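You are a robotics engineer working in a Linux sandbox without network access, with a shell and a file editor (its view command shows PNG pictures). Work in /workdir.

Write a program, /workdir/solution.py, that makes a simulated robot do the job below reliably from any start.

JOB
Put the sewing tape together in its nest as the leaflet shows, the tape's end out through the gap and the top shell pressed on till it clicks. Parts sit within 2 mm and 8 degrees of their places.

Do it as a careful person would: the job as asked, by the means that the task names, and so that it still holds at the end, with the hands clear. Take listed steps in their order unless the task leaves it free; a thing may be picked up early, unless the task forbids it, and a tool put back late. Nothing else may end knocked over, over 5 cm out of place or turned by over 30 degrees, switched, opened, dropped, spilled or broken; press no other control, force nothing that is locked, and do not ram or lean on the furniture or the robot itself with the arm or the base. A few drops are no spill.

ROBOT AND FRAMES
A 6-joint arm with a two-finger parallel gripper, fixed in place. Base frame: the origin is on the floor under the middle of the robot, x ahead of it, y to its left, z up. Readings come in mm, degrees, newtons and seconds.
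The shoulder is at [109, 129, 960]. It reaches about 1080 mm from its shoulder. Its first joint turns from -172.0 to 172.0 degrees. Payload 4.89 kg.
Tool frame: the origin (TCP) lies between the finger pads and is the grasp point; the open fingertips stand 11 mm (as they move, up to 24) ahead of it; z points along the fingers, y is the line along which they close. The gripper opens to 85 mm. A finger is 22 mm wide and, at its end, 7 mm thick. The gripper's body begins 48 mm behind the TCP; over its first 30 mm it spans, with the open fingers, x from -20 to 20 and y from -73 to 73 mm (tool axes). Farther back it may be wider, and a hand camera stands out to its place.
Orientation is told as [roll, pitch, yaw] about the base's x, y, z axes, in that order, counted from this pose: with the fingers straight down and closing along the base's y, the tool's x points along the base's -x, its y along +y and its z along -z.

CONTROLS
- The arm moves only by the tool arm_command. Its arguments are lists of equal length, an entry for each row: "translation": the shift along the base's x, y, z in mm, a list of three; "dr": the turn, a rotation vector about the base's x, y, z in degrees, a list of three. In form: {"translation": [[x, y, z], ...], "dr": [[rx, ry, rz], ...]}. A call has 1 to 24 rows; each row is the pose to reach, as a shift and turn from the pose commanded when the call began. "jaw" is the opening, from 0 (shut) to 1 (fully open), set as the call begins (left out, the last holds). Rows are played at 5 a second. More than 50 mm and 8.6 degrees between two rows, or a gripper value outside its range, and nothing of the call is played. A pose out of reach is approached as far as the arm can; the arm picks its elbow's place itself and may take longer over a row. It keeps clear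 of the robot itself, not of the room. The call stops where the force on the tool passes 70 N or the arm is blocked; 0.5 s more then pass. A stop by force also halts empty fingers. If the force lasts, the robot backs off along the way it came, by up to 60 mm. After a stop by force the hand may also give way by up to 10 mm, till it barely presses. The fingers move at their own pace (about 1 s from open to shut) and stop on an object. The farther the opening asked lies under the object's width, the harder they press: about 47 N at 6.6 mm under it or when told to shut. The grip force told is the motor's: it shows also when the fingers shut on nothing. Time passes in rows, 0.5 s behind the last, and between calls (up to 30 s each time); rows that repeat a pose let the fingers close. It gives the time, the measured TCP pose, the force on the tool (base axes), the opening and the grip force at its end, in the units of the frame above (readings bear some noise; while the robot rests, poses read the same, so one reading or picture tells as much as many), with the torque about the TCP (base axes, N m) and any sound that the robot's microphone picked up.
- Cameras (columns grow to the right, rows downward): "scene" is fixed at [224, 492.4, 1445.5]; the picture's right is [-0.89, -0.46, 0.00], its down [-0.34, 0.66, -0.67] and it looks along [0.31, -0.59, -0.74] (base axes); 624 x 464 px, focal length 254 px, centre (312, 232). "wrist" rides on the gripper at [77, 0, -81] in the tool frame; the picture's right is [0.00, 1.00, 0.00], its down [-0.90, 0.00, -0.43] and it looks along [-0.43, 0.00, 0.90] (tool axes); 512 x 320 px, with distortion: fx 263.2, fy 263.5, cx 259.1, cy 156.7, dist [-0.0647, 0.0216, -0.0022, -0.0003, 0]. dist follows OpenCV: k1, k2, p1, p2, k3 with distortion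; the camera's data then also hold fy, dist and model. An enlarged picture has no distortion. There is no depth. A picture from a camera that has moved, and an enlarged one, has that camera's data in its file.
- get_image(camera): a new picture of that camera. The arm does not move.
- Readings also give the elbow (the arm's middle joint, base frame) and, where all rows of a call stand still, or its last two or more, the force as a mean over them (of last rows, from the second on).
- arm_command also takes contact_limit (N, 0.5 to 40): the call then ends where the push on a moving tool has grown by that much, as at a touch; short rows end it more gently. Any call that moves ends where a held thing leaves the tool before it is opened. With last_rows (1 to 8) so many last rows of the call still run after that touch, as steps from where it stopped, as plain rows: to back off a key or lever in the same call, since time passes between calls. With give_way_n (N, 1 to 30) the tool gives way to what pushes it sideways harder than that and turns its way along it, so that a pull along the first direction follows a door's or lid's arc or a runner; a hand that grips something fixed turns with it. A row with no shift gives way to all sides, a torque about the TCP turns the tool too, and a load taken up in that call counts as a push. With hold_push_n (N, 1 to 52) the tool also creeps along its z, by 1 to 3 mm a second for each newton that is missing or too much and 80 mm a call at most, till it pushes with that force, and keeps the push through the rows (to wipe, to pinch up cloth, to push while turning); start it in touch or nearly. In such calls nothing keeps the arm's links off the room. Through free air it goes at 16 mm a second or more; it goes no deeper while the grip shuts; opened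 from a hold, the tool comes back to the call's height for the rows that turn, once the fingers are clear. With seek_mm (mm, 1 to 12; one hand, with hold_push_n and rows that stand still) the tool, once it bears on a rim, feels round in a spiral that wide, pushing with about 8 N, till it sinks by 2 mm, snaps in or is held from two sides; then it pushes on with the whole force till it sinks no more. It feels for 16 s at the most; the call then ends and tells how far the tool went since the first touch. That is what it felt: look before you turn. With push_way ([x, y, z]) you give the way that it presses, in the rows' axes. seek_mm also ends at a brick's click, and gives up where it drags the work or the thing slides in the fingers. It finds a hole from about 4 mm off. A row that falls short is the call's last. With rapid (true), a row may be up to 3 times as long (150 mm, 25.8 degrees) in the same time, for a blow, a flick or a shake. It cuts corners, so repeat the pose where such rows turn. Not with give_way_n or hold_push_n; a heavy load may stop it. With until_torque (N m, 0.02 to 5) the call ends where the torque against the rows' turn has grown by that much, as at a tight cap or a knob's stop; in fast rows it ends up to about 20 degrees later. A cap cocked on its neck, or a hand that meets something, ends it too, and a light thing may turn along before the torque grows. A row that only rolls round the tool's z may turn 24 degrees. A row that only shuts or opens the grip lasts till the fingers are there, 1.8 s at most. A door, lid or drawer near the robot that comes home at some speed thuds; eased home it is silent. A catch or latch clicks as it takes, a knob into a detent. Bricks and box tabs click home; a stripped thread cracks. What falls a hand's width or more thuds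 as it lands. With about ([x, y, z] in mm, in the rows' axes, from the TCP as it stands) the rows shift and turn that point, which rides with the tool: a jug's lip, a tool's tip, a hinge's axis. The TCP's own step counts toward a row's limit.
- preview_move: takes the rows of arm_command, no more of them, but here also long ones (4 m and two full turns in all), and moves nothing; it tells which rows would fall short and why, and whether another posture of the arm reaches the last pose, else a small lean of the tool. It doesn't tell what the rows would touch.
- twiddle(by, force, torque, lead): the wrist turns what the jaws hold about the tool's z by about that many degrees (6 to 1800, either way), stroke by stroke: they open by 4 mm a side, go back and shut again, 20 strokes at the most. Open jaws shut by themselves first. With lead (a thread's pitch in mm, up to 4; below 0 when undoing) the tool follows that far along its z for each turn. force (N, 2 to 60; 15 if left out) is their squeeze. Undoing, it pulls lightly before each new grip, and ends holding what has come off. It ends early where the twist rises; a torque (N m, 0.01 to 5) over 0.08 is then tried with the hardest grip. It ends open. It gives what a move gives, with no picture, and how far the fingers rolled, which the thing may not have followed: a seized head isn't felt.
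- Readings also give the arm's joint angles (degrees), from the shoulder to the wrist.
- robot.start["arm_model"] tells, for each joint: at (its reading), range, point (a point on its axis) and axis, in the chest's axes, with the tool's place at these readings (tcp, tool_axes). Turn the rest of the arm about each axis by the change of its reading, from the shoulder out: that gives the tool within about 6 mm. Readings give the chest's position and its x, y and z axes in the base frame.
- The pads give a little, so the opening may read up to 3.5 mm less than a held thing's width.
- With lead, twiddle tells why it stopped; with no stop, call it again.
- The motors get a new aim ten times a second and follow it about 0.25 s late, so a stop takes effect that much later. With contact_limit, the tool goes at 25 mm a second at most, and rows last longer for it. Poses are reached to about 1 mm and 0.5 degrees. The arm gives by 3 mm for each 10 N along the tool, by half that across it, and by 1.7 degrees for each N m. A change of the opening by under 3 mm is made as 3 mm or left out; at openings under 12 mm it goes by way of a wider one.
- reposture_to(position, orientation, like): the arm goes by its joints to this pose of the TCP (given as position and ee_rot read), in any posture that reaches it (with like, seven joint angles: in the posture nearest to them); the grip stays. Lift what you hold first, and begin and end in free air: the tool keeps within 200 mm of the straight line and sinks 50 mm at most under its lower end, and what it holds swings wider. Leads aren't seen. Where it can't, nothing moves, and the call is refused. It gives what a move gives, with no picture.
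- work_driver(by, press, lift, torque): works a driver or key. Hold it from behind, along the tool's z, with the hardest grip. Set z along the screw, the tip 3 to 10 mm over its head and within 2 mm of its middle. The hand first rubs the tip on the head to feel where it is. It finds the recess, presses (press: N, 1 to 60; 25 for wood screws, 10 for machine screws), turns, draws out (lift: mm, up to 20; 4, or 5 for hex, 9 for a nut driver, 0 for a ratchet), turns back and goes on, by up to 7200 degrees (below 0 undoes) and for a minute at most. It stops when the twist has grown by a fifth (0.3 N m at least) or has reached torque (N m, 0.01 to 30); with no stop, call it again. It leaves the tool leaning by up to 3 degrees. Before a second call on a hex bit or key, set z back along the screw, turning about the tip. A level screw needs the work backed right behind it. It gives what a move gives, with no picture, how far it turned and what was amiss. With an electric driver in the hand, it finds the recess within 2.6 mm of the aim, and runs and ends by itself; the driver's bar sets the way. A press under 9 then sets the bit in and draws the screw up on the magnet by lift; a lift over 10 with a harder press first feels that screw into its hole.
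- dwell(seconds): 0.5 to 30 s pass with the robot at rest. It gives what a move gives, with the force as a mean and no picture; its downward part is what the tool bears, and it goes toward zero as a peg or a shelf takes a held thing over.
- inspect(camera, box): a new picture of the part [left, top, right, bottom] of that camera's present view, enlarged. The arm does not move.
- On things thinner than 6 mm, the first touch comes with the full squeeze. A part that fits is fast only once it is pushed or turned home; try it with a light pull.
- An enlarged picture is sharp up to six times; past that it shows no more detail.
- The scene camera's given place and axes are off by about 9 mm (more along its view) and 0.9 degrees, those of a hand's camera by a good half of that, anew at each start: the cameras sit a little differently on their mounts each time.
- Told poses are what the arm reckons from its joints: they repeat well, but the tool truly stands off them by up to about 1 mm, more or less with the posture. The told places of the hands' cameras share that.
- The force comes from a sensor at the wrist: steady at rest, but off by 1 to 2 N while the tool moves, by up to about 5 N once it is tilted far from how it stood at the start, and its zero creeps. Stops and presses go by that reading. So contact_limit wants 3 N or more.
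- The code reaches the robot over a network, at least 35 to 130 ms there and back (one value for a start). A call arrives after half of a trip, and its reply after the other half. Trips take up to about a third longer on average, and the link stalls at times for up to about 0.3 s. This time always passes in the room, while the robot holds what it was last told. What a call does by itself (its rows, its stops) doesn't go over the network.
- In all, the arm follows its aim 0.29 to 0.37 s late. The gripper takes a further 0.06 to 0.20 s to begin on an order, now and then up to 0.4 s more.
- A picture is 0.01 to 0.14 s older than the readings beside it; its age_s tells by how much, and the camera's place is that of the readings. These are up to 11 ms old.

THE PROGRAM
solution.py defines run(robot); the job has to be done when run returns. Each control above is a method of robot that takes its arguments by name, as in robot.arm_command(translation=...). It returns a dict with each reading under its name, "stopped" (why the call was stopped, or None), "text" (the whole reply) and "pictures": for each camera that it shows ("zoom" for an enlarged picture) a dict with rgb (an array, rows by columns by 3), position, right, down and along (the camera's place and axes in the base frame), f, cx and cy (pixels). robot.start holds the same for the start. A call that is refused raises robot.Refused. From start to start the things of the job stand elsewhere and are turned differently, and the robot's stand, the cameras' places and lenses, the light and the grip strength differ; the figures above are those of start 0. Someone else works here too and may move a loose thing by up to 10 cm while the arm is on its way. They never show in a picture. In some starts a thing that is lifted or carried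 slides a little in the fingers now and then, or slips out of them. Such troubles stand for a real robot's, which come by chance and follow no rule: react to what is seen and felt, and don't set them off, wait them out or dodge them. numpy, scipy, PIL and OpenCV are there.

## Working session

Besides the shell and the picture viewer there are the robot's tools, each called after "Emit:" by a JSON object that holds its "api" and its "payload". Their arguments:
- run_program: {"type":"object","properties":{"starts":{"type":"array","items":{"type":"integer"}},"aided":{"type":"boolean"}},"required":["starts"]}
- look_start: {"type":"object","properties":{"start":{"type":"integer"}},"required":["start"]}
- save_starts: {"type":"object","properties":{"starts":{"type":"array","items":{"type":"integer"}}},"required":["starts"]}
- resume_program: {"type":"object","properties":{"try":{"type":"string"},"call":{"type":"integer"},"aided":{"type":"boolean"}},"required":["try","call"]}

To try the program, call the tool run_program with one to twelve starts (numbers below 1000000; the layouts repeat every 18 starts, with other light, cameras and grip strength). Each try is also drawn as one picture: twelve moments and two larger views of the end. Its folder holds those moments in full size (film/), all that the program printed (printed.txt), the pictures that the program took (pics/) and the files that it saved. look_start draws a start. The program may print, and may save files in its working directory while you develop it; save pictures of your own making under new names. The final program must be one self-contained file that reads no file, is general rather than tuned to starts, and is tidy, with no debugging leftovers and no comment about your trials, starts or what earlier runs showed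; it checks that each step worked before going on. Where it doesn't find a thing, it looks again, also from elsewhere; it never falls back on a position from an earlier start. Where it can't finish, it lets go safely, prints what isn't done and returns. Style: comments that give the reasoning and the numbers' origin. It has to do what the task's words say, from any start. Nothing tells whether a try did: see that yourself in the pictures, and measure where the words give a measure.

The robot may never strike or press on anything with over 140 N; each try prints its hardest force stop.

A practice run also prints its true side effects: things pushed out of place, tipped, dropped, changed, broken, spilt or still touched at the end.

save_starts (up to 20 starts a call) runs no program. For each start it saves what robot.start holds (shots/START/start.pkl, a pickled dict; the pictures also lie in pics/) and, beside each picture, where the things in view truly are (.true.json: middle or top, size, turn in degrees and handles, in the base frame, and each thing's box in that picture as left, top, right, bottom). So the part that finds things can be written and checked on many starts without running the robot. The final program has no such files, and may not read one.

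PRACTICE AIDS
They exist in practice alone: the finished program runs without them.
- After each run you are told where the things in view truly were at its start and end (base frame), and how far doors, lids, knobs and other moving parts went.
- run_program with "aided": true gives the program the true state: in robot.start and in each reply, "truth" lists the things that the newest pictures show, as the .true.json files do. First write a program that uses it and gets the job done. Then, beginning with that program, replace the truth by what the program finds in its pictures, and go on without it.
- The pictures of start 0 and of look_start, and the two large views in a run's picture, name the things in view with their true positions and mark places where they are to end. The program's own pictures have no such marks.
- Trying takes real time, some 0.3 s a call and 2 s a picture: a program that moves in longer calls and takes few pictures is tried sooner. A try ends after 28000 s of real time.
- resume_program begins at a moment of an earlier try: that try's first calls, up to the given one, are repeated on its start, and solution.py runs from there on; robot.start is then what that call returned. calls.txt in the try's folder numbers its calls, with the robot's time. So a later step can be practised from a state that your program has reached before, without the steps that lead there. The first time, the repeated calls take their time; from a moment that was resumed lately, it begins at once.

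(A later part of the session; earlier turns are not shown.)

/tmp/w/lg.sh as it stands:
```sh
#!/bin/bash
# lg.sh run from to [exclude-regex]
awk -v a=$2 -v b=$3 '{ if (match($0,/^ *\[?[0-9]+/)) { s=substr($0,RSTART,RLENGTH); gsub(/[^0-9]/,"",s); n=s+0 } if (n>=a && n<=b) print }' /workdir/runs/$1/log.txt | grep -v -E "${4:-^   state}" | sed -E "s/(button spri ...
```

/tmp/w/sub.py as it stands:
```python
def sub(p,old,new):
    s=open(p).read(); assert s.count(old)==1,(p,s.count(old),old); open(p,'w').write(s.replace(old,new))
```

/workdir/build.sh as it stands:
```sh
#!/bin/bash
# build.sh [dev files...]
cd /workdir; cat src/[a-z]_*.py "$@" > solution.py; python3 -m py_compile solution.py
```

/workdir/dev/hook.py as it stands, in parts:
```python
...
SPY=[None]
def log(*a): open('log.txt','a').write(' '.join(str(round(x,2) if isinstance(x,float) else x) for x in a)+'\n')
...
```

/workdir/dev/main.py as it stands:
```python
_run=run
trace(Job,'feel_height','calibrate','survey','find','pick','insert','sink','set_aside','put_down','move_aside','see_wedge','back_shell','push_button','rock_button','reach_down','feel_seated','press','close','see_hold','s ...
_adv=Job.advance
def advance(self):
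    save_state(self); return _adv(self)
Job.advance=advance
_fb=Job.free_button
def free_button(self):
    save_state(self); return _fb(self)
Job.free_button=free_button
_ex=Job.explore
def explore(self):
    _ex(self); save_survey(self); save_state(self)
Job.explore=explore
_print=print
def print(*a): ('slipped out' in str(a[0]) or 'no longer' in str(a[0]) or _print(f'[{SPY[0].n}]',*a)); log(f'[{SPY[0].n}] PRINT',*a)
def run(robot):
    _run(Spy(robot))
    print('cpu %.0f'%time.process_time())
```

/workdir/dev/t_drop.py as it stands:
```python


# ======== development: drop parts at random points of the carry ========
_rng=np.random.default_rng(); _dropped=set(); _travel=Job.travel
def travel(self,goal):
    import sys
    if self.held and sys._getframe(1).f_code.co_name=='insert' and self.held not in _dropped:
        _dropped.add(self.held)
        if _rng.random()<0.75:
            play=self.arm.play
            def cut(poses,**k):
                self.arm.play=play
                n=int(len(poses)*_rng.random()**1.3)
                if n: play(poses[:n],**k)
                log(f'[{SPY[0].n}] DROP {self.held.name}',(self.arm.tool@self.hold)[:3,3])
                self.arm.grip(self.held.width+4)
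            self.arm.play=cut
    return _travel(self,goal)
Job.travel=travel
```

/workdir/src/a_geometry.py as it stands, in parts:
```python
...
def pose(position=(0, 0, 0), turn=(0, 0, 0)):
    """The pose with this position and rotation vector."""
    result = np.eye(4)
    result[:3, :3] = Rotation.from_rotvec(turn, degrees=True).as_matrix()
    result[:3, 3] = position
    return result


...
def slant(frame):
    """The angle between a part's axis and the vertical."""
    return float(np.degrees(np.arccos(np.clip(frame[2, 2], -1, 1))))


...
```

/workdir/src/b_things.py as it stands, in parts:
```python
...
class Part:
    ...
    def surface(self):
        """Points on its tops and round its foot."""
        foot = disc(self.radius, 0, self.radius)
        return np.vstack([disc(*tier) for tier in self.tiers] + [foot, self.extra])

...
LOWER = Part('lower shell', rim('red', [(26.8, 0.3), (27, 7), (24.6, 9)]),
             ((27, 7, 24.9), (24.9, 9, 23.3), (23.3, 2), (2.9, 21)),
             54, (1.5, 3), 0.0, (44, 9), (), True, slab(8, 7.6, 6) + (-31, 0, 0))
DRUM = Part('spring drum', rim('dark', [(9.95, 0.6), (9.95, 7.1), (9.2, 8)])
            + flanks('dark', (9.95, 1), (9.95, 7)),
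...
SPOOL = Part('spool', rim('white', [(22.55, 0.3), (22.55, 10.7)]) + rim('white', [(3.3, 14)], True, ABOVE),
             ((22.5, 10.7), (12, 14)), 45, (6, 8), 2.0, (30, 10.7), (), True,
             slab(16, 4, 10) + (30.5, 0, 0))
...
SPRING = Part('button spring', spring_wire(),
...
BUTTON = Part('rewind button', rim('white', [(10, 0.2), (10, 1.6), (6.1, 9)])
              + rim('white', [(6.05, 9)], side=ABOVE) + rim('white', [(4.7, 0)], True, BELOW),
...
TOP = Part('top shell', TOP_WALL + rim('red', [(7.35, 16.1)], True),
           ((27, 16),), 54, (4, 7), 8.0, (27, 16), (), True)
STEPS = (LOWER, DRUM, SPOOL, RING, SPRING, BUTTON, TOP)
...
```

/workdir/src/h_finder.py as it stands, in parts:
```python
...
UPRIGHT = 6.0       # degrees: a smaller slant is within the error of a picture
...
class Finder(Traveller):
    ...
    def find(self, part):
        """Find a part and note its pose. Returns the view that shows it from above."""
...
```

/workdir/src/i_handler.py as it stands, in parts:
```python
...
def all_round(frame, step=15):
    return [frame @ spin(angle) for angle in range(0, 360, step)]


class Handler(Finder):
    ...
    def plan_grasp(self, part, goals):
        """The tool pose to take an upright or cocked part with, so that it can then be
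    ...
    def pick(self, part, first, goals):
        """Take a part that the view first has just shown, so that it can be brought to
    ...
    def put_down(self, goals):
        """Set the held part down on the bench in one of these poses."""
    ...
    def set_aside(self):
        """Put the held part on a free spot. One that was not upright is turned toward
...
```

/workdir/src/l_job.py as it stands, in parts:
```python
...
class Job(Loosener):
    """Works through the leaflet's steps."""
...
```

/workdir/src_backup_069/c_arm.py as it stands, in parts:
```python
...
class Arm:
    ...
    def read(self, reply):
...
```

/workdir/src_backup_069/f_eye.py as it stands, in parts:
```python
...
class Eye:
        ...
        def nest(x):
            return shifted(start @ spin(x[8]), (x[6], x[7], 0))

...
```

```bash
cd /workdir && cat > dev/t_far2.py <<'EOF'


# ======== development: first put parts at the edge of the reach ========
_rng2=np.random.default_rng(); _persist=Job.persist
def persist(self,step,tries,what):
    b=self.bench
    if what=='fitting the parts' and b.nest[0,3]>790:
        for part in (DRUM,BUTTON,SPRING,(LOWER,SPOOL,TOP)[_rng2.integers(3)]):
            try:
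                first=self.find(part)
                if slant(b.places[part])>UPRIGHT: continue
                obs=b.surface(without=part)[:,:2]
                for _ in range(60):
                    d=_rng2.uniform(840,900) if part.wide else _rng2.uniform(915,975); y=_rng2.uniform(20,380)
                    p=np.array([109+np.sqrt(d*d-(y-129)**2),y,b.height])
                    if p[0]<b.nest[0,3]+270 and np.linalg.norm(obs-p[:2],axis=1).min()>part.span/2+20:
                        goals=all_round(pose(p),30)
                        if self.plan_grasp(part,goals) is not None:
                            self.pick(part,first,goals); self.put_down(goals); log(f'[{SPY[0].n}] PRINT put',part.name,p); break
            except Trouble as e:
                log(f'[{SPY[0].n}] PRINT setup',e)
                if self.held: self.set_aside()
        _dropped.update(STEPS)
    return _persist(self,step,min(tries,45),what)
Job.persist=persist
EOF
python3 - <<'EOF'
exec(open('/tmp/w/sub.py').read())
sub('/workdir/dev/hook.py',"def print(*a): ('slipped out' in str(a[0]) or 'no longer' in str(a[0]) or _print(f'[{SPY[0].n}]',*a)); log(f'[{SPY[0].n}] PRINT',*a)",
"_said=set()\ndef print(*a): ('slipped out' in str(a[0]) or 'no longer' in str(a[0]) or str(a) in _said or _print(f'[{SPY[0].n}]',*a)); _said.add(str(a)); log(f'[{SPY[0].n}] PRINT',*a)")
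EOF
./build.sh dev/hook.py dev/t_drop.py dev/t_far2.py dev/main.py; rm -f runs/06[89]*/n[0-9][0-9][0-9][0-9].pkl; df -h . | tail -1
```

```text
/dev/vda        252G   22G   60G  27% /Traceback (most recent call last):
  File "<stdin>", line 2, in <module>
  File "<string>", line 2, in sub
AssertionError: ('/workdir/dev/hook.py', 0, "def print(*a): ('slipped out' in str(a[0]) or 'no longer' in str(a[0]) or _print(f'[{SPY[0].n}]',*a)); log(f'[{SPY[0].n}] PRINT',*a)")
```

Emit:
{"api": "run_program", "payload": {"starts": [122,123,124,125,127,129,133,135,136,137,138,148], "aided": true}}

```text
start 122: the program ran to its end; ended at 749 s after 441 calls; force stops 0; side effects: none; picture: runs/082_start122/film.png
truly, at the start (base frame, mm): lower tape shell middle [701.0, 27.0, 740.0], turned 111.0 degrees; spring drum middle [569.0, 122.0, 734.0], turned -97.0 degrees; tape spool middle [587.0, 259.0, 737.0], turned -9.0 degrees; brake ring middle [919.0, 184.0, 751.0], turned 11.0 degrees; button spring middle [778.0, 99.0, 733.0], turned 124.0 degrees; rewind button middle [568.0, 6.0, 735.0], turned 97.0 degrees; top tape shell middle [669.0, 274.0, 738.0], turned 23.0 degrees; sewing tape leaflet middle [684.0, 431.0, 863.0], turned -1.0 degrees; small parts board middle [900.0, 152.0, 741.0], turned 11.0 degrees
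truly, at the end (base frame, mm): lower tape shell middle [710.0, 173.0, 752.0], turned 1.0 degrees; tape spool middle [710.0, 162.0, 751.0], turned 0.0 degrees; rewind button middle [710.0, 170.0, 765.0], turned 61.0 degrees; top tape shell middle [710.0, 170.0, 757.0], turned 0.0 degrees; small parts board middle [900.0, 152.0, 741.0], turned 11.0 degrees; sewing tape leaflet middle [684.0, 431.0, 863.0], turned -1.0 degrees; press ram middle [1127.0, 227.0, 797.0], turned 0.0 degrees; eyelet die middle [1127.0, 165.0, 754.0], turned 0.0 degrees
[440] The sewing tape is put together and its top shell is pressed home.
[441] cpu 132

start 123: the program ran to its end; ended at 854 s after 474 calls; force stops 0; side effects: none; picture: runs/082_start123/film.png
truly, at the start (base frame, mm): lower tape shell middle [666.0, 141.0, 740.0], turned 127.0 degrees; spring drum middle [927.0, 335.0, 734.0], turned 58.0 degrees; tape spool middle [555.0, 168.0, 737.0], turned 122.0 degrees; brake ring middle [850.0, 287.0, 751.0], turned 9.0 degrees; rewind button middle [871.0, 370.0, 735.0], turned -161.0 degrees; top tape shell middle [439.0, 274.0, 738.0], turned 3.0 degrees; sewing tape leaflet middle [751.0, 512.0, 863.0], turned -5.0 degrees
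truly, at the end (base frame, mm): lower tape shell middle [660.0, 274.0, 752.0], turned 0.0 degrees; tape spool middle [659.0, 262.0, 751.0], turned -6.0 degrees; rewind button middle [659.0, 270.0, 765.0], turned -149.0 degrees; top tape shell middle [660.0, 270.0, 757.0], turned -2.0 degrees; small parts board middle [829.0, 256.0, 741.0], turned 9.0 degrees; sewing tape leaflet middle [751.0, 512.0, 863.0], turned -5.0 degrees; press ram middle [1077.0, 327.0, 797.0], turned 0.0 degrees; eyelet die middle [1077.0, 265.0, 754.0], turned 0.0 degrees
[473] The sewing tape is put together and its top shell is pressed home.
[474] cpu 137

start 124: the program ran to its end; ended at 822 s after 476 calls; force stops 0; side effects: none; picture: runs/082_start124/film.png
truly, at the start (base frame, mm): lower tape shell middle [595.0, 102.0, 740.0], turned -142.0 degrees; spring drum middle [703.0, 361.0, 734.0], turned -151.0 degrees; tape spool middle [493.0, 263.0, 737.0], turned 160.0 degrees; brake ring middle [894.0, 265.0, 751.0], turned -4.0 degrees; button spring middle [751.0, 363.0, 733.0], turned -82.0 degrees; rewind button middle [791.0, 360.0, 735.0], turned 169.0 degrees; top tape shell middle [686.0, 140.0, 738.0], turned -8.0 degrees
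truly, at the end (base frame, mm): lower tape shell middle [711.0, 274.0, 752.0], turned 0.0 degrees; tape spool middle [711.0, 262.0, 751.0], turned -1.0 degrees; rewind button middle [711.0, 270.0, 765.0], turned 142.0 degrees; top tape shell middle [711.0, 270.0, 757.0], turned 0.0 degrees; small parts board middle [867.0, 239.0, 741.0], turned -4.0 degrees; sewing tape leaflet middle [688.0, 538.0, 863.0], turned 8.0 degrees; press ram middle [1127.0, 327.0, 797.0], turned 0.0 degrees
[475] The sewing tape is put together and its top shell is pressed home.
[476] cpu 178

start 125: the program ran to its end; ended at 3740 s after 2359 calls; force stops 0; side effects: none; picture: runs/082_start125/film.png
truly, at the start (base frame, mm): lower tape shell middle [646.0, 10.0, 740.0], turned -172.0 degrees; spring drum middle [964.0, 14.0, 734.0], turned 130.0 degrees; tape spool middle [792.0, 10.0, 737.0], turned 156.0 degrees; brake ring middle [919.0, 157.0, 751.0], turned -16.0 degrees; button spring middle [692.0, 255.0, 733.0], turned 8.0 degrees; top tape shell middle [576.0, 180.0, 738.0], turned -138.0 degrees; sewing tape leaflet middle [661.0, 408.0, 863.0], turned 9.0 degrees; door lever middle [189.0, 622.0, 1021.0], turned to -0.0 degrees (shut 0.0, open 40.0); light switch rocker middle [550.0, 583.0, 1193.0], turned to 7.0 degrees (shut -7.0, open 7.0)
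truly, at the end (base frame, mm): 
truly, parts that move: door lever turns from 0 (shut) to 40 (open) degrees: -0 at the start, -0 to -0 on the way, -0 at the end; light switch rocker turns from -7 (shut) to 7 (open) degrees: 7 at the start, 7 to 7 on the way, 7 at the end
[281] the spool does not go in; trying again
[349] the spool has slid in the fingers; trying again
[462] the spool does not go in; trying again
[480] the spool has slid in the fingers; trying again
[569] the spool does not go in; trying again
[640] the spool does not go in; trying again
[711] the spool does not go in; trying again
[729] the spool has slid in the fingers; trying again
[812] the spool does not go in; trying again
[883] the spool does not go in; trying again
[901] the spool has slid in the fingers; trying again
[972] the spool does not go in; trying again
[1002] the spool has slid in the fingers; trying again
[1073] the spool does not go in; trying again
[1182] the spool does not go in; trying again
[1265] the spool does not go in; trying again
[1336] the spool does not go in; trying again
[1407] the spool does not go in; trying again
[1478] the spool does not go in; trying again
[1561] the spool does not go in; trying again
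[1579] the spool has slid in the fingers; trying again
[1602] the spool has slid in the fingers; trying again
[1678] the spool does not go in; trying again
[1761] the spool does not go in; trying again
[1832] the spool does not go in; trying again
[1850] the spool has slid in the fingers; trying again
[1921] the spool does not go in; trying again
[2004] the spool does not go in; trying again
[2022] the spool has slid in the fingers; trying again
[2040] the spool has slid in the fingers; trying again
[2141] the spool does not go in; trying again
[2179] the spring drum does not show in its place any more; trying again
[2228] what seemed to be the spring drum does not lift; trying again
[2243] the lower shell does not show in its place any more; trying again
[2358] Stopped: fitting the parts did not work. Not fitted: lower shell, spring drum, spool, brake ring, button spring, rewind button, top shell.
[2359] cpu 245

start 127: the program ran to its end; ended at 1340 s after 660 calls; force stops 0; side effects: none; picture: runs/082_start127/film.png
truly, at the start (base frame, mm): lower tape shell middle [660.0, 48.0, 740.0], turned -105.0 degrees; spring drum middle [610.0, 148.0, 734.0], turned 63.0 degrees; tape spool middle [525.0, 179.0, 737.0], turned -96.0 degrees; brake ring middle [897.0, 128.0, 751.0], turned 34.0 degrees; button spring middle [642.0, 231.0, 733.0], turned -96.0 degrees; rewind button middle [515.0, 108.0, 735.0], turned 54.0 degrees; top tape shell middle [611.0, 285.0, 738.0], turned -80.0 degrees; sewing tape leaflet middle [767.0, 440.0, 863.0], turned 1.0 degrees
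truly, at the end (base frame, mm): lower tape shell middle [711.0, 174.0, 752.0], turned 0.0 degrees; tape spool middle [710.0, 162.0, 751.0], turned -2.0 degrees; rewind button middle [711.0, 170.0, 765.0], turned 133.0 degrees; top tape shell middle [711.0, 170.0, 757.0], turned -1.0 degrees; small parts board middle [892.0, 91.0, 741.0], turned 34.0 degrees; sewing tape leaflet middle [767.0, 440.0, 863.0], turned 1.0 degrees; press ram middle [1127.0, 227.0, 797.0], turned 0.0 degrees; eyelet die middle [1127.0, 165.0, 754.0], turned 0.0 degrees
truly, parts that move: light switch rocker turns from -7 (shut) to 7 (open) degrees: 7 at the start, 7 to 7 on the way, 7 at the end
[659] The sewing tape is put together and its top shell is pressed home.
[660] cpu 342

start 129: the program ran to its end; ended at 1490 s after 728 calls; force stops 0; side effects: none; picture: runs/082_start129/film.png
truly, at the start (base frame, mm): lower tape shell middle [469.0, 361.0, 740.0], turned -141.0 degrees; spring drum middle [650.0, 370.0, 734.0], turned 165.0 degrees; tape spool middle [507.0, 188.0, 737.0], turned 16.0 degrees; brake ring middle [836.0, 273.0, 751.0], turned -14.0 degrees; button spring middle [549.0, 355.0, 733.0], turned -61.0 degrees; rewind button middle [675.0, 345.0, 735.0], turned 53.0 degrees; top tape shell middle [649.0, 148.0, 738.0], turned 135.0 degrees; small parts board middle [805.0, 251.0, 741.0], turned -14.0 degrees
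truly, at the end (base frame, mm): lower tape shell middle [660.0, 273.0, 752.0], turned 2.0 degrees; tape spool middle [660.0, 262.0, 751.0], turned 1.0 degrees; rewind button middle [660.0, 270.0, 765.0], turned 144.0 degrees; top tape shell middle [660.0, 270.0, 757.0], turned 0.0 degrees; small parts board middle [805.0, 251.0, 741.0], turned -13.0 degrees; sewing tape leaflet middle [605.0, 533.0, 863.0], turned -4.0 degrees; press ram middle [1077.0, 327.0, 797.0], turned 0.0 degrees
[727] The sewing tape is put together and its top shell is pressed home.
[728] cpu 396

start 133: the program ran to its end; ended at 1019 s after 547 calls; force stops 0; side effects: none; picture: runs/082_start133/film.png
truly, at the start (base frame, mm): lower tape shell middle [757.0, 64.0, 740.0], turned 128.0 degrees; tape spool middle [660.0, 116.0, 737.0], turned -41.0 degrees; rewind button middle [843.0, 111.0, 747.0], turned -83.0 degrees; top tape shell middle [851.0, 78.0, 738.0], turned -46.0 degrees
truly, at the end (base frame, mm): lower tape shell middle [810.0, 223.0, 752.0], turned 0.0 degrees; tape spool middle [810.0, 211.0, 751.0], turned 1.0 degrees; rewind button middle [810.0, 220.0, 765.0], turned -7.0 degrees; top tape shell middle [810.0, 220.0, 757.0], turned 0.0 degrees; small parts board middle [982.0, 150.0, 741.0], turned 27.0 degrees; sewing tape leaflet middle [773.0, 469.0, 863.0], turned 6.0 degrees; press ram middle [1227.0, 277.0, 797.0], turned 0.0 degrees
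[496] the top shell has slid in the fingers; trying again
[546] The sewing tape is put together and its top shell is pressed home.
[547] cpu 148

start 135: the program ran to its end; ended at 2092 s after 810 calls; force stops 0; side effects: none; picture: runs/082_start135/film.png
truly, at the start (base frame, mm): lower tape shell middle [806.0, 97.0, 740.0], turned -140.0 degrees; spring drum middle [847.0, 173.0, 734.0], turned -158.0 degrees; tape spool middle [759.0, 325.0, 737.0], turned 175.0 degrees; button spring middle [517.0, 224.0, 733.0], turned -71.0 degrees; rewind button middle [700.0, 345.0, 748.0], turned 62.0 degrees; top tape shell middle [678.0, 335.0, 738.0], turned 24.0 degrees
truly, at the end (base frame, mm): lower tape shell middle [761.0, 224.0, 752.0], turned 0.0 degrees; tape spool middle [761.0, 212.0, 751.0], turned 0.0 degrees; rewind button middle [760.0, 220.0, 765.0], turned 45.0 degrees; top tape shell middle [761.0, 220.0, 757.0], turned 0.0 degrees; small parts board middle [952.0, 272.0, 741.0], turned 18.0 degrees; sewing tape leaflet middle [721.0, 500.0, 863.0], turned 5.0 degrees; press ram middle [1177.0, 277.0, 797.0], turned 0.0 degrees; eyelet die middle [1177.0, 215.0, 754.0], turned 0.0 degrees
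[266] the lower shell has slid in the fingers; trying again
[498] there is no room to grip the button spring; trying again
[505] there is no room to grip the button spring; trying again
[518] there is no room to grip the button spring; trying again
[536] there is no room to grip the button spring; trying again
[543] there is no room to grip the button spring; trying again
[556] there is no room to grip the button spring; trying again
[566] there is no room to grip the button spring; trying again
[573] there is no room to grip the button spring; trying again
[580] there is no room to grip the button spring; trying again
[593] there is no room to grip the button spring; trying again
[694] the rewind button has slid in the fingers; trying again
[762] the top shell has slid in the fingers; trying again
[809] The sewing tape is put together and its top shell is pressed home.
[810] cpu 1031

start 136: the program ran to its end; ended at 800 s after 435 calls; force stops 0; side effects: none; picture: runs/082_start136/film.png
truly, at the start (base frame, mm): lower tape shell middle [618.0, 8.0, 740.0], turned 141.0 degrees; spring drum middle [708.0, 11.0, 734.0], turned -84.0 degrees; tape spool middle [692.0, 105.0, 737.0], turned -24.0 degrees; rewind button middle [969.0, 47.0, 735.0], turned -162.0 degrees; top tape shell middle [714.0, 211.0, 738.0], turned -176.0 degrees
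truly, at the end (base frame, mm): lower tape shell middle [810.0, 124.0, 752.0], turned 1.0 degrees; tape spool middle [810.0, 112.0, 751.0], turned 1.0 degrees; rewind button middle [810.0, 121.0, 765.0], turned -132.0 degrees; top tape shell middle [810.0, 120.0, 757.0], turned 0.0 degrees; small parts board middle [977.0, 157.0, 741.0], turned 10.0 degrees; sewing tape leaflet middle [898.0, 403.0, 863.0], turned -4.0 degrees; press ram middle [1227.0, 177.0, 797.0], turned 0.0 degrees
truly, parts that move: door lever turns from 0 (shut) to 40 (open) degrees: -0 at the start, -0 to -0 on the way, -0 at the end
[221] the lower shell does not go in; trying again
[434] The sewing tape is put together and its top shell is pressed home.
[435] cpu 116

start 137: the program ran to its end; ended at 1700 s after 873 calls; force stops 0; side effects: none; picture: runs/082_start137/film.png
truly, at the start (base frame, mm): lower tape shell middle [488.0, 75.0, 740.0], turned -164.0 degrees; spring drum middle [962.0, 272.0, 734.0], turned 64.0 degrees; tape spool middle [633.0, 132.0, 737.0], turned 28.0 degrees; brake ring middle [939.0, 57.0, 751.0], turned -4.0 degrees; rewind button middle [842.0, 190.0, 735.0], turned 70.0 degrees; top tape shell middle [650.0, -4.0, 738.0], turned -62.0 degrees; sewing tape leaflet middle [689.0, 393.0, 863.0], turned -7.0 degrees; light switch rocker middle [600.0, 584.0, 1193.0], turned to 7.0 degrees (shut -7.0, open 7.0); door lever middle [239.0, 622.0, 1021.0], turned to -0.0 degrees (shut 0.0, open 40.0)
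truly, at the end (base frame, mm): lower tape shell middle [760.0, 123.0, 752.0], turned -1.0 degrees; tape spool middle [761.0, 113.0, 751.0], turned 4.0 degrees; rewind button middle [760.0, 120.0, 765.0], turned -22.0 degrees; top tape shell middle [760.0, 120.0, 757.0], turned 0.0 degrees; small parts board middle [912.0, 31.0, 741.0], turned -4.0 degrees; sewing tape leaflet middle [689.0, 393.0, 863.0], turned -7.0 degrees; press ram middle [1177.0, 177.0, 797.0], turned 0.0 degrees
truly, parts that move: light switch rocker turns from -7 (shut) to 7 (open) degrees: 7 at the start, 7 to 7 on the way, 7 at the end; door lever turns from 0 (shut) to 40 (open) degrees: -0 at the start, -0 to -0 on the way, -0 at the end
[148] the arm stopped: the pose is out of reach; trying again
[168] the arm stopped: the pose is out of reach; trying again
[202] the arm stopped: the pose is out of reach; trying again
[252] the arm stopped: the pose is out of reach; trying again
[308] the arm stopped: the pose is out of reach; trying again
[358] the arm stopped: the pose is out of reach; trying again
[392] the arm stopped: the pose is out of reach; trying again
[442] the arm stopped: the pose is out of reach; trying again
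[494] the arm stopped: the pose is out of reach; trying again
[872] The sewing tape is put together and its top shell is pressed home.
[873] cpu 216

start 138: the program ran to its end; ended at 737 s after 391 calls; force stops 0; side effects: none; picture: runs/082_start138/film.png
truly, at the start (base frame, mm): lower tape shell middle [940.0, 103.0, 740.0], turned 0.0 degrees; spring drum middle [647.0, 93.0, 734.0], turned 87.0 degrees; tape spool middle [615.0, 230.0, 737.0], turned -90.0 degrees; brake ring middle [1019.0, 249.0, 751.0], turned 8.0 degrees; rewind button middle [1014.0, 108.0, 735.0], turned -88.0 degrees; top tape shell middle [716.0, 76.0, 738.0], turned -159.0 degrees; sewing tape leaflet middle [772.0, 456.0, 863.0], turned 3.0 degrees
truly, at the end (base frame, mm): lower tape shell middle [811.0, 174.0, 752.0], turned 0.0 degrees; tape spool middle [810.0, 162.0, 751.0], turned -2.0 degrees; rewind button middle [811.0, 170.0, 765.0], turned -1.0 degrees; top tape shell middle [811.0, 170.0, 757.0], turned 0.0 degrees; small parts board middle [998.0, 218.0, 741.0], turned 8.0 degrees; sewing tape leaflet middle [772.0, 456.0, 863.0], turned 3.0 degrees; press ram middle [1227.0, 227.0, 797.0], turned 0.0 degrees
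[390] The sewing tape is put together and its top shell is pressed home.
[391] cpu 103

start 148: the program ran to its end; ended at 714 s after 366 calls; force stops 0; side effects: none; picture: runs/082_start148/film.png
truly, at the start (base frame, mm): lower tape shell middle [862.0, 87.0, 740.0], turned 132.0 degrees; spring drum middle [635.0, 157.0, 734.0], turned 165.0 degrees; tape spool middle [622.0, 270.0, 737.0], turned 116.0 degrees; brake ring middle [1067.0, 232.0, 751.0], turned 21.0 degrees; rewind button middle [735.0, 49.0, 735.0], turned 177.0 degrees; top tape shell middle [726.0, 314.0, 738.0], turned -68.0 degrees
truly, at the end (base frame, mm): lower tape shell middle [861.0, 223.0, 752.0], turned 0.0 degrees; tape spool middle [861.0, 212.0, 751.0], turned -1.0 degrees; rewind button middle [861.0, 220.0, 765.0], turned -123.0 degrees; top tape shell middle [861.0, 220.0, 757.0], turned 0.0 degrees; small parts board middle [1054.0, 196.0, 741.0], turned 21.0 degrees; sewing tape leaflet middle [841.0, 501.0, 863.0], turned -10.0 degrees; press ram middle [1277.0, 276.0, 797.0], turned 0.0 degrees
[365] The sewing tape is put together and its top shell is pressed home.
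[366] cpu 93
```

```bash
cd /workdir; /tmp/w/lg.sh 082_start125 60 240 'rec[0-9]|state|rows=|> (find|confirm|reach|see|feel|sink)|< (confirm|feel_h|sink F)' | cut -c1-135 | tail -32; grep -E "^ +(22[0-9]|23[0-6]) t=" runs/082_start125/log.txt | sed "s/'contact_limit'/cl/; s/^ *//; s/ t=[0-9.]*//" | cut -c1-100 | tail -12
```

```text
[144] DROP  [744.74 120.74 770.27]
[145] ! insert: the  slipped out of the fingers
[145] PRINT the  slipped out of the fingers; trying again
[148] > pick 
[152] #35 confirm  [754.98 114.14 740.19] yaw 0.0 slant 0.0 match 1.00 T [754.0, 114.0, 746.0], [742.0, 750.0], 179.0, 0)
[152] #36 confirm  [754.4  114.09 741.19] yaw -0.0 slant 0.5 match 1.00 T [754.0, 114.0, 746.0], [742.0, 750.0], 179.0, 0)
[155] < reach_down 0.11
[157] > insert 
[160] #37 see_hold  [743.11  87.09 770.75] yaw -44.3 slant 0.0 match 1.00 T [744.0, 87.0, 774.0], [771.0, 778.0], 134.0, 0)
[160] #38 see_hold  [743.05  87.16 770.88] yaw -44.3 slant 0.2 match 1.00 T [744.0, 87.0, 774.0], [771.0, 778.0], 134.0, 0)
[162] #39 see_stack lower shell [709.01 119.63 741.73] yaw -89.4 slant 0.0 match 0.92 T [710.0, 124.0, 752.0], [742.0, 763.0], 0.0, 0)
[162] #40 see_stack lower shell [709.01 119.65 741.79] yaw -89.4 slant 0.7 match 0.92 T [710.0, 124.0, 752.0], [742.0, 763.0], 0.0, 0)
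[165] < sink True
[174] < feel_seated 0.26
[177] > pick spool
[181] #45 confirm spool [788.41   2.15 730.31] yaw 66.6 slant 0.0 match 0.90 T [792.0, 10.0, 737.0], [730.0, 744.0], 156.0, 0)
[181] #46 confirm spool [788.5    2.23 730.26] yaw 66.6 slant 0.6 match 0.94 T [792.0, 10.0, 737.0], [730.0, 744.0], 156.0, 0)
[184] < reach_down 0.42
[186] > insert spool
[187] DROP spool [706.62  63.12 770.65]
[188] ! insert: the spool slipped out of the fingers
[188] PRINT the spool slipped out of the fingers; trying again
[191] > survey
[216] > pick spool
[220] #52 confirm spool [715.36   8.01 731.67] yaw 47.6 slant 0.0 match 0.31 T [720.0, 13.0, 737.0], [730.0, 744.0], -43.0, 180)
[220] #53 confirm spool [714.98   7.81 731.91] yaw 47.6 slant 1.7 match 0.53 T [720.0, 13.0, 737.0], [730.0, 744.0], -43.0, 180)
[223] < reach_down 0.27
[225] > insert spool
[228] #54 see_hold spool [735.38  76.67 770.34] yaw -89.3 slant 0.5 match 0.31 T [734.0, 71.0, 778.0], [770.0, 785.0], 180.0, 180)
[228] #55 see_hold spool [734.43  78.   772.35] yaw -89.3 slant 2.9 match 0.44 T [734.0, 71.0, 778.0], [770.0, 785.0], 180.0, 180)
[230] #56 see_stack lower shell [708.53 119.68 741.73] yaw -89.4 slant 0.0 match 0.93 T [710.0, 123.0, 752.0], [742.0, 763.0], 0.0, 0)
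[230] #57 see_stack  [708.93 119.55 743.67] yaw -89.4 slant 0.3 match 0.76 T [710.0, 119.0, 748.0], [744.0, 752.0], 134.0, 0)
221 rows=2  -> [715.1, 8.1, 768.0] [-0.1, 0.3, 77.8] F=[-0.3, 0.1, -0.1] gap=52.5 g=0.0  
222 rows=15 {cl: 3.5} -> [715.5, 8.0, 750.5] [-0.1, 0.2, 77.8] F=[0.0, -0.4, 0.4] gap=52.5 g=0.0 sto
223 rows=5  -> [715.5, 8.3, 758.0] [-0.1, 0.3, 77.8] F=[-0.3, 0.1, -0.9] gap=52.5 g=0.0  
224 rows=4 {'jaw': 0.482} -> [715.5, 8.2, 758.0] [-0.1, -0.3, 77.8] F=[-0.4, 0.2, -0.5] gap=44.7 g=1
225 rows=6 {cl: 15} -> [715.2, 7.9, 773.3] [-0.1, -0.3, 77.8] F=[-0.3, 0.1, -0.9] gap=44.7 g=19.1  
226 rows=22  -> [734.2, 78.8, 798.2] [-0.2, 0.2, -59.1] F=[-0.4, -0.4, -0.6] gap=44.7 g=19.7  
231 rows=6  -> [708.7, 119.2, 798.2] [-0.2, 0.2, -59.1] F=[0.0, -0.4, -0.6] gap=44.7 g=19.2  
232 rows=24 {cl: 3.5} -> [709.3, 119.0, 779.5] [-0.2, 0.2, -59.1] F=[-0.2, 0.0, 0.2] gap=44.7 g=19.5
233 rows=8 {cl: 8} -> [709.5, 119.0, 779.5] [-0.2, 0.2, -59.1] F=[-0.2, 0.0, 0.7] gap=44.7 g=19.3 st
234 rows=2  -> [708.6, 119.2, 781.2] [-0.1, 0.2, -59.1] F=[0.3, 0.0, -0.8] gap=44.7 g=19.1  
235 rows=2  -> [709.6, 119.1, 781.2] [-0.2, 0.2, -59.1] F=[-0.6, -0.3, -0.7] gap=44.7 g=19.2  
236 rows=10 {cl: 3.5} -> [709.7, 119.0, 779.3] [-0.2, 0.2, -59.1] F=[-0.2, -0.5, 0.0] gap=44.7 g=19.
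```

```bash
cd /workdir && ls && cat build.sh && wc -l src/*.py && ls dev | head -50
```

```text
__pycache__
build.sh
dev
final_v1.py
final_v2.py
final_v3.py
pics
runs
shots
solution.py
src
src_backup_052
src_backup_062
src_backup_069
src_old
start0
#!/bin/bash
# build.sh [dev files...]
cd /workdir; cat src/[a-z]_*.py "$@" > solution.py; python3 -m py_compile solution.py
   123 src/a_geometry.py
   152 src/b_things.py
   164 src/c_arm.py
   297 src/d_vision.py
   118 src/e_survey.py
    77 src/f_eye.py
   156 src/g_bench.py
   261 src/h_finder.py
   335 src/i_handler.py
   147 src/j_fitter.py
   122 src/k_wedge.py
   122 src/l_job.py
  2074 total
cal0.pkl
cfg.py
common.py
cut.py
dims.py
fit0.py
hook.py
load.py
main.py
margins.py
mont.py
ortho.py
probe1.py
probe10.py
probe11.py
probe12.py
probe13.py
probe14.py
probe15.py
probe2.py
probe3.py
probe4.py
probe5.py
probe6.py
probe7.py
probe8.py
probe9.py
rejoin.py
resume_list.txt
run_aided.py
setup.py
sum.py
t_drop.py
t_far.py
t_far2.py
t_flip.py
t_giveup.py
t_leaf.py
t_resume.py
t_second.py
t_short.py
t_tumble.py
```

```bash
cd /workdir && cat src/a_geometry.py src/b_things.py src/c_arm.py
```

```text
"""Put the sewing tape together in its nest, in the order of the leaflet.

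The hand camera is first calibrated on the nest. Each part is then found in a
survey of the bench, measured from two close views by fitting its outline,
gripped where the fingers have room, measured again in the hand, lowered under
force control and checked in its seat. Units: mm, degrees, newtons.
"""
import copy
from dataclasses import dataclass, field
from itertools import product
from operator import itemgetter

import cv2
import numpy as np
from scipy.optimize import least_squares
from scipy.spatial.transform import Rotation

UP = np.array([0.0, 0.0, 1.0])
first_item = itemgetter(0)      # options are ranked by the cost that comes first in them


class Trouble(Exception):
    """A step did not work; it may be tried again."""


class GiveUp(Exception):
    """The job cannot be finished."""


# ---------------------------------------------------------------- geometry
# A pose is a 4 x 4 matrix. A part's frame has its origin in the middle of its
# foot, z along its axis and, if it is keyed, x toward the tape's gap.

def pose(position=(0, 0, 0), turn=(0, 0, 0)):
    """The pose with this position and rotation vector."""
    result = np.eye(4)
    result[:3, :3] = Rotation.from_rotvec(turn, degrees=True).as_matrix()
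    result[:3, 3] = position
    return result


def spin(angle):
    return pose(turn=(0, 0, angle))


def pitch(angle):
    return pose(turn=(0, angle, 0))


def shifted(frame, shift):
    return pose(shift) @ frame


def inverse(frame):
    return np.linalg.inv(frame)


def transform(frame, points):
    return np.asarray(points, float) @ frame[:3, :3].T + frame[:3, 3]


def rotation_vector(matrix):
    return Rotation.from_matrix(matrix[:3, :3]).as_rotvec(degrees=True)


def wrap(angle):
    return (angle + 180.0) % 360.0 - 180.0


def heading(vector):
    return np.degrees(np.arctan2(vector[1], vector[0]))


def direction(angle):
    angle = np.radians(angle)
    return np.stack([np.cos(angle), np.sin(angle), np.zeros_like(angle)], -1)


def slant(frame):
    """The angle between a part's axis and the vertical."""
    return float(np.degrees(np.arccos(np.clip(frame[2, 2], -1, 1))))


def levelled(frame):
    return pose(frame[:3, 3]) @ spin(heading(frame[:3, 0]))


def apart(a, b):
    """The level distance between two poses."""
    return float(np.hypot(*(a[:2, 3] - b[:2, 3])))


def turn_between(a, b):
    """The turn about the vertical that leads from one pose to another."""
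    return wrap(heading(b[:3, 0]) - heading(a[:3, 0]))


def turned_about(frame, point, turn):
    """The pose after a turn (a rotation vector in the base's axes) about a point."""
    return pose(point, turn) @ shifted(frame, -np.asarray(point, float))


def grid(xs, ys, z=0.0):
    x, y = np.meshgrid(xs, ys)
    return np.stack([x, y, np.full(x.shape, float(z))], -1)


def level_shifts(reach, step):
    steps = np.arange(-reach, reach + step / 2, step)
    return grid(steps, steps).reshape(-1, 3)


def disc(radius, z, hole=0.0, step=2.0):
    """Points that fill a level disc or ring, its rims included."""
    rings = [direction(np.linspace(0, 360, int(2 * np.pi * r / step) + 1, endpoint=False)) * r
             for r in np.linspace(hole, radius, int((radius - hole) / step) + 2)]
    return np.vstack(rings) + UP * z


def slab(length, width, z, step=2.5):
    """Points that fill a level rectangle, its rim included."""
    xs, ys = (np.linspace(-s / 2, s / 2, int(s / step) + 2) for s in (length, width))
    return grid(xs, ys, z).reshape(-1, 3)


# ---------------------------------------------------------------- the things
# All sizes were measured in calibrated, enlarged pictures of the things.

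ANY, ABOVE, BELOW, BESIDE = range(4)


@dataclass
class Outline:
    """Samples of a thing's edges. Each sample has three candidate points; the one
    that stands out farthest along the sample's normal is the edge in a picture."""
    colour: str             # the picture channel in which the edges show
    points: np.ndarray
    normals: np.ndarray
    sides: np.ndarray       # whence each sample shows: from ANY side, ABOVE, BELOW or BESIDE

    def __add__(self, other):
        return Outline(self.colour, np.vstack([self.points, other.points]),
                       np.vstack([self.normals, other.normals]), np.r_[self.sides, other.sides])

    def thinned(self, stride):
        return Outline(self.colour, self.points[::stride], self.normals[::stride], self.sides[::stride])


def rim(colour, profile, hole=False, side=ANY, angles=range(0, 360, 5)):
    """The outline of a round wall, given as up to three (radius, height) corners."""
    out = direction(np.array(angles, float))
    points = np.stack([out * r + UP * z for r, z in (profile * 3)[:3]], 1)
    return Outline(colour, points, -out if hole else out, np.full(len(out), side))


def flanks(colour, low, high):
    """The straight lines that bound a round wall, between two (radius, height)
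    corners, where the part lies on its side."""
    out = np.repeat(direction(np.arange(0, 360, 5.0)), 22, 0)
    radii, heights = np.tile(np.linspace(low, high, 22), (72, 1)).T[..., None]
    return Outline(colour, np.stack([out * radii + UP * heights] * 3, 1), out, np.full(len(out), BESIDE))


def spring_wire():
    """Five coils of radius 4.09 with a lead of 1.7, closed flat at both ends."""
    angles = np.arange(-900, 900, 12.5)
    outline = rim('wire', [(4.09, 3.4)], angles=angles)
    outline.points += UP * np.clip(1.7 * angles / 360, -3, 3)[:, None, None]
    return outline


def nest_arc(first, last):
    """One of the nest's arcs: radii 27.3 to 34, 3.9 high, chamfered inside."""
    angles = np.arange(first + 4, last - 3.9, 2.0)
    outline = (rim('dark', [(34, 0), (34, 3.9)], angles=angles)
               + rim('dark', [(27.3, 0), (27.3, 2.6), (28.6, 3.9)], hole=True, angles=angles))
    for angle, facing in ((first, first - 90), (last, last + 90)):
        for radius in (30, 31, 32, 33):
            end = rim('dark', [(radius, 0), (radius, 3.9)], angles=[angle])
            end.normals[:] = direction(facing)
            outline += end
    return outline


# The nest's frame lies on its plate, x toward the wide gap for the tape. The
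# eyelet goes into the narrow gap on the other side.
NEST_ARCS = ((30, 58), (-58, -30), (122, 170), (-170, -122))
NEST_OUTLINE = sum((nest_arc(*arc) for arc in NEST_ARCS[1:]), nest_arc(*NEST_ARCS[0]))
NEST_ARC_TOPS = np.vstack([direction(np.arange(a, b + 1, 2.0)) * r + UP * 3.9
                           for a, b in NEST_ARCS for r in (27.5, 29.5, 32, 34)])
PLATE_SIZE = np.array([102.0, 110.0])
PLATE_HEIGHT = 12.0
PLATE_BOLTS = np.array([(x, y, 0.0) for x in (-40, 40) for y in (-44, 44)])
NEST_FITTINGS = np.vstack([NEST_ARC_TOPS] + [disc(r, z) + bolt for bolt in PLATE_BOLTS
                                             for r, z in ((6.5, 1.2), (5.2, 6))])
NEST_SURFACE = np.vstack([slab(*PLATE_SIZE, 0), NEST_FITTINGS])

# The leaflet is an A3 sheet that leans back on a light stand. Its frame lies in the middle
# of its lower edge, y up its face. The hand keeps off it by a margin for the survey's error.
LEAFLET_WIDTH, LEAFLET_LENGTH, LEAFLET_SLOPE = 420.0, 297.0, 63.0
LEAFLET_FACE = slab(LEAFLET_WIDTH + 24, LEAFLET_LENGTH + 16, 6, 10) + (0, LEAFLET_LENGTH / 2 + 4, 0)


@dataclass(eq=False)
class Part:
    name: str
    outline: Outline
    tiers: tuple            # (radius, height, bore) of the tubes that it is made of
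    width: float            # across the wall that the fingers take
    tips: tuple             # the fingertips' heights over its foot for a grip, best first
    seat: float             # its foot's height over the nest's plate when it is in place
    probe: tuple            # an opening, and the height over its foot that such fingers touch
    tumbles: tuple = (90,)  # the slants at which it can rest when it has fallen over
    keyed: bool = False     # whether its turn about its axis matters
    extra: np.ndarray = field(default_factory=lambda: np.zeros((0, 3)))     # an eyelet or a tape's end

    @property
    def radius(self):
        return max(tier[0] for tier in self.tiers)

    @property
    def height(self):
        return max(tier[1] for tier in self.tiers)

    @property
    def waist(self):
        """The height of the middle of its widest wall."""
        return self.tiers[0][1] / 2

    @property
    def wide(self):
        """Whether it is wider than a finger."""
        return self.radius > 11

    @property
    def span(self):
        """The size of a picture that shows it whole."""
        return 2 * np.hypot(*self.surface().T[:2]).max() + 14

    def surface(self):
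        """Points on its tops and round its foot."""
        foot = disc(self.radius, 0, self.radius)
        return np.vstack([disc(*tier) for tier in self.tiers] + [foot, self.extra])

    def middle(self, frame):
        return transform(frame, UP * self.height / 2)


LOWER = Part('lower shell', rim('red', [(26.8, 0.3), (27, 7), (24.6, 9)]),
             ((27, 7, 24.9), (24.9, 9, 23.3), (23.3, 2), (2.9, 21)),
             54, (1.5, 3), 0.0, (44, 9), (), True, slab(8, 7.6, 6) + (-31, 0, 0))
DRUM = Part('spring drum', rim('dark', [(9.95, 0.6), (9.95, 7.1), (9.2, 8)])
            + flanks('dark', (9.95, 1), (9.95, 7)),
            ((10, 8),), 20, (2.8, 4.7), 2.0, (9, 7.5))
SPOOL = Part('spool', rim('white', [(22.55, 0.3), (22.55, 10.7)]) + rim('white', [(3.3, 14)], True, ABOVE),
             ((22.5, 10.7), (12, 14)), 45, (6, 8), 2.0, (30, 10.7), (), True,
             slab(16, 4, 10) + (30.5, 0, 0))
RING = Part('brake ring', rim('green', [(17.7, 0), (17.7, 4)])
            + rim('green', [(12.4, 0.8), (12.4, 3.2), (13.1, 4)], True),
            ((17.7, 4),), 35.4, (-1, 0.9, 2), 12.7, (27, 4.4), ())
SPRING = Part('button spring', spring_wire(),
              ((4.3, 6.7),), 8.4, (1.2, 3, 4.7), 16.0, (0, 6.7))
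BUTTON = Part('rewind button', rim('white', [(10, 0.2), (10, 1.6), (6.1, 9)])
              + rim('white', [(6.05, 9)], side=ABOVE) + rim('white', [(4.7, 0)], True, BELOW),
              ((10, 1.6), (7, 9)), 14, (2.5, 4.7), 18.0, (0, 9), (114, 180))
TOP_WALL = rim('red', [(27, 0.3), (27, 14.6), (26.3, 15.3)])
TOP = Part('top shell', TOP_WALL + rim('red', [(7.35, 16.1)], True),
           ((27, 16),), 54, (4, 7), 8.0, (27, 16), (), True)
STEPS = (LOWER, DRUM, SPOOL, RING, SPRING, BUTTON, TOP)

# From afar the spring shows best by the dark inside its coils, and the drum by the
# bright coil on its top. A button that sticks in the top shell shows only its cap.
FAR_MARKS = {SPRING: rim('bright', [(3.75, 0.4), (3.75, 6.4)], True),
             DRUM: rim('bright', [(8.3, 8)]) + rim('bright', [(4.2, 8)], True)}
BUTTON_CAP = rim('bright', [(6.6, 4.5), (6.05, 9)])


# ---------------------------------------------------------------- the arm

FINGERS_DOWN = np.diag([-1.0, 1.0, -1.0, 1.0])
FULL_OPENING = 85.0
REACH = 810.0   # from the shoulder to the wrist; the stretched arm spans 817
TOUCH = 3.5     # N: just above the force reading's error in motion


def tool_pose(yaw, lean=0.0, position=(0, 0, 0)):
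    """The tool turned by yaw and leaning about its closing line; a positive
    lean raises the camera."""
    return pose(position) @ spin(yaw) @ pitch(lean) @ FINGERS_DOWN


def fingertip(gap):
    """How far the fingertips stand ahead of the TCP: they swing on links of 57 mm.
    The numbers fit the heights at which they touch a flat top."""
    return 10.8 + 57.15 * (np.sqrt(1 - (gap / 114.3 - 0.095) ** 2) - 0.7615)


def hand_boxes(gap):
    """The hand as boxes (low and high corners) in the tool frame, from side views."""
    tip, half = fingertip(gap), gap / 2
    finger = [((-11, half, tip - 38), (11, half + 7.3, tip)),           # pad
              ((-8, half, tip - 40), (8, half + 13.5, tip - 6)),        # its backing
              ((-15, half, tip - 60), (15, half + 33, tip - 30))]       # links
    other = [((lo[0], -hi[1], lo[2]), (hi[0], -lo[1], hi[2])) for lo, hi in finger]
    rest = [((-20, -75, -100), (20, 75, -45)),                          # palm
            ((-40, -40, -200), (40, 40, -92)),                          # body
            ((-60, -60, -300), (60, 60, -190)),                         # wrist
            ((35, -18, -122), (100, 18, -76)),                          # camera
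            ((-56, -18, -122), (-30, 18, -76))]                         # box opposite it
    return np.array(finger + other + rest, float)


def box_corners(boxes):
    picks = np.array([(i, j, k) for i in (0, 1) for j in (0, 1) for k in (0, 1)])
    return boxes[:, picks, np.arange(3)]


def posture(tool):
    """The first joint, the last joint and the wrist's place (out and up from the
    shoulder) at a tool pose. The lengths are those of the robot's arm model."""
    wrist = tool[:3, 3] - 242 * tool[:3, 2] - (60, 0, 960)
    first = heading(wrist) - np.degrees(np.arcsin(134 / max(np.hypot(*wrist[:2]), 134)))
    link = np.cross(tool[:3, 2], direction(first + 90))
    link /= np.linalg.norm(link)
    wrist = wrist - 100 * link
    last = heading((-link @ tool[:3, 0], link @ tool[:3, 1]))
    return first, last, (wrist @ direction(first), wrist[2])


def stretch(tool):
    return np.hypot(*posture(tool)[2])


def reachable(tool):
    """The last joint ends at 175 degrees. The wrist has to stay well above the
    fingers, or it would meet the bench."""
    _, last, (out, up) = posture(tool)
    return np.hypot(out, up) < REACH and abs(last) < 166 and 960 + up > tool[2, 3] + 80


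def yaw_and_lean(tool):
    """The tool's orientation as a yaw, on the side that the last joint can turn
    through, followed by a rotation vector that is level."""
    x, y, z, w = Rotation.from_matrix((tool @ FINGERS_DOWN)[:3, :3]).as_quat()
    first, last, _ = posture(tool)
    yaw = first - last + wrap(2 * np.degrees(np.arctan2(z, w)) - first + last)
    return np.r_[yaw, rotation_vector(spin(-yaw) @ tool @ FINGERS_DOWN)]


def path(start, goal, step, turn_step=8.0):
    """Poses that lead from start to goal in a straight line."""
    a, b = yaw_and_lean(start), yaw_and_lean(goal)
    shift = goal[:3, 3] - start[:3, 3]
    count = int(max(np.linalg.norm(shift) / step, np.linalg.norm(b - a) / turn_step)) + 1
    poses = []
    for share in np.arange(1, count + 1) / count:
        angles = a + (b - a) * share
        poses.append(pose(start[:3, 3] + shift * share) @ spin(angles[0])
                     @ pose(turn=angles[1:]) @ FINGERS_DOWN)
    return poses


def route(start, goal, step):
    """Like path, but where the straight way leaves the arm's reach, the hand does its
    turning nearer to the robot: within 740 mm it reaches at any lean that is used."""
    poses = path(start, goal, step)
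    if max(map(stretch, poses)) < max(stretch(start), stretch(goal), REACH) + 2:
        return poses
    near = np.minimum(min(start[:3, 3], goal[:3, 3], key=lambda point: point[0]), (740, np.inf, np.inf))
    before, after = (shifted(tool, near - tool[:3, 3]) for tool in (start, goal))
    return path(start, before, step) + path(before, after, step) + path(after, goal, step)


def blend(a, b, share):
    """The pose that lies this share of the way from a to b."""
    result = pose(turn=share * rotation_vector(b @ inverse(a))) @ a
    result[:3, 3] = a[:3, 3] + share * (b[:3, 3] - a[:3, 3])
    return result


class Arm:
    """Moves the tool to poses in the base frame and keeps the last readings.
    tool is the measured pose, aim the commanded one that the rows count from."""

    def __init__(self, robot):
        self.robot = robot
        self.read(robot.start)
        self.aim = self.tool

    def read(self, reply):
        self.tool = pose(reply['position'])
        self.tool[:3, :3] = Rotation.from_euler('xyz', reply['ee_rot'], degrees=True).as_matrix()
        self.tool = self.tool @ FINGERS_DOWN
        self.force = np.array(reply['ft_force'], float)
        self.gap, self.squeeze = reply['finger_gap'], reply['finger_force']
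        self.heard = str(reply.get('heard') or '')
        return reply['stopped'] or ('the pose is out of reach' if 'out of reach' in reply['text'] else None)

    def play(self, poses, **options):
        """Run through the poses; returns why the arm stopped early, or None."""
        for first in range(0, len(poses), 24):
            rows, start = poses[first:first + 24], self.aim
            stopped = self.read(self.robot.arm_command(
                translation=[(row[:3, 3] - start[:3, 3]).tolist() for row in rows],
                dr=[rotation_vector(row @ inverse(start)).tolist() for row in rows], **options))
            self.aim = rows[-1]
            if stopped:
                self.aim = self.tool
                if 'as far along' in stopped:
                    # A touch leaves the aim on the line of the rows.
                    line = rows[-1][:3, 3] - start[:3, 3]
                    self.aim = blend(start, rows[-1], (self.tool - start)[:3, 3] @ line / (line @ line))
                return stopped
        if np.linalg.norm(self.force) < 2:
            # Joint friction scatters the reading by 0.5 mm, so it corrects the aim only in part.
            self.aim = blend(self.aim, self.tool, 0.25)
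        return None

    def move(self, goal, step=30.0, **options):
        return self.play(path(self.aim, goal, step) + [goal], **options)

    def shift(self, shift, step=30.0, **options):
        return self.move(shifted(self.aim, shift), step, **options)

    def nudge(self, shift):
        """A small step; the still rows behind it give a mean of the force."""
        return self.play([shifted(self.aim, shift)] * 4)

    def feel(self, shift, limit=TOUCH, step=1.0):
        """Go along a line to its end, or until the force has grown by limit."""
        return self.play(path(self.aim, shifted(self.aim, shift), step), contact_limit=limit)

    def grip(self, gap):
        """Set the opening; the still rows give the fingers time for their stroke."""
        rows = 4 + int(abs(gap - self.gap) / 15)
        return self.play([self.aim] * rows, jaw=float(np.clip(gap / FULL_OPENING, 0, 1)))

    def rest(self, seconds=0.5):
        return self.read(self.robot.dwell(seconds=seconds))
```

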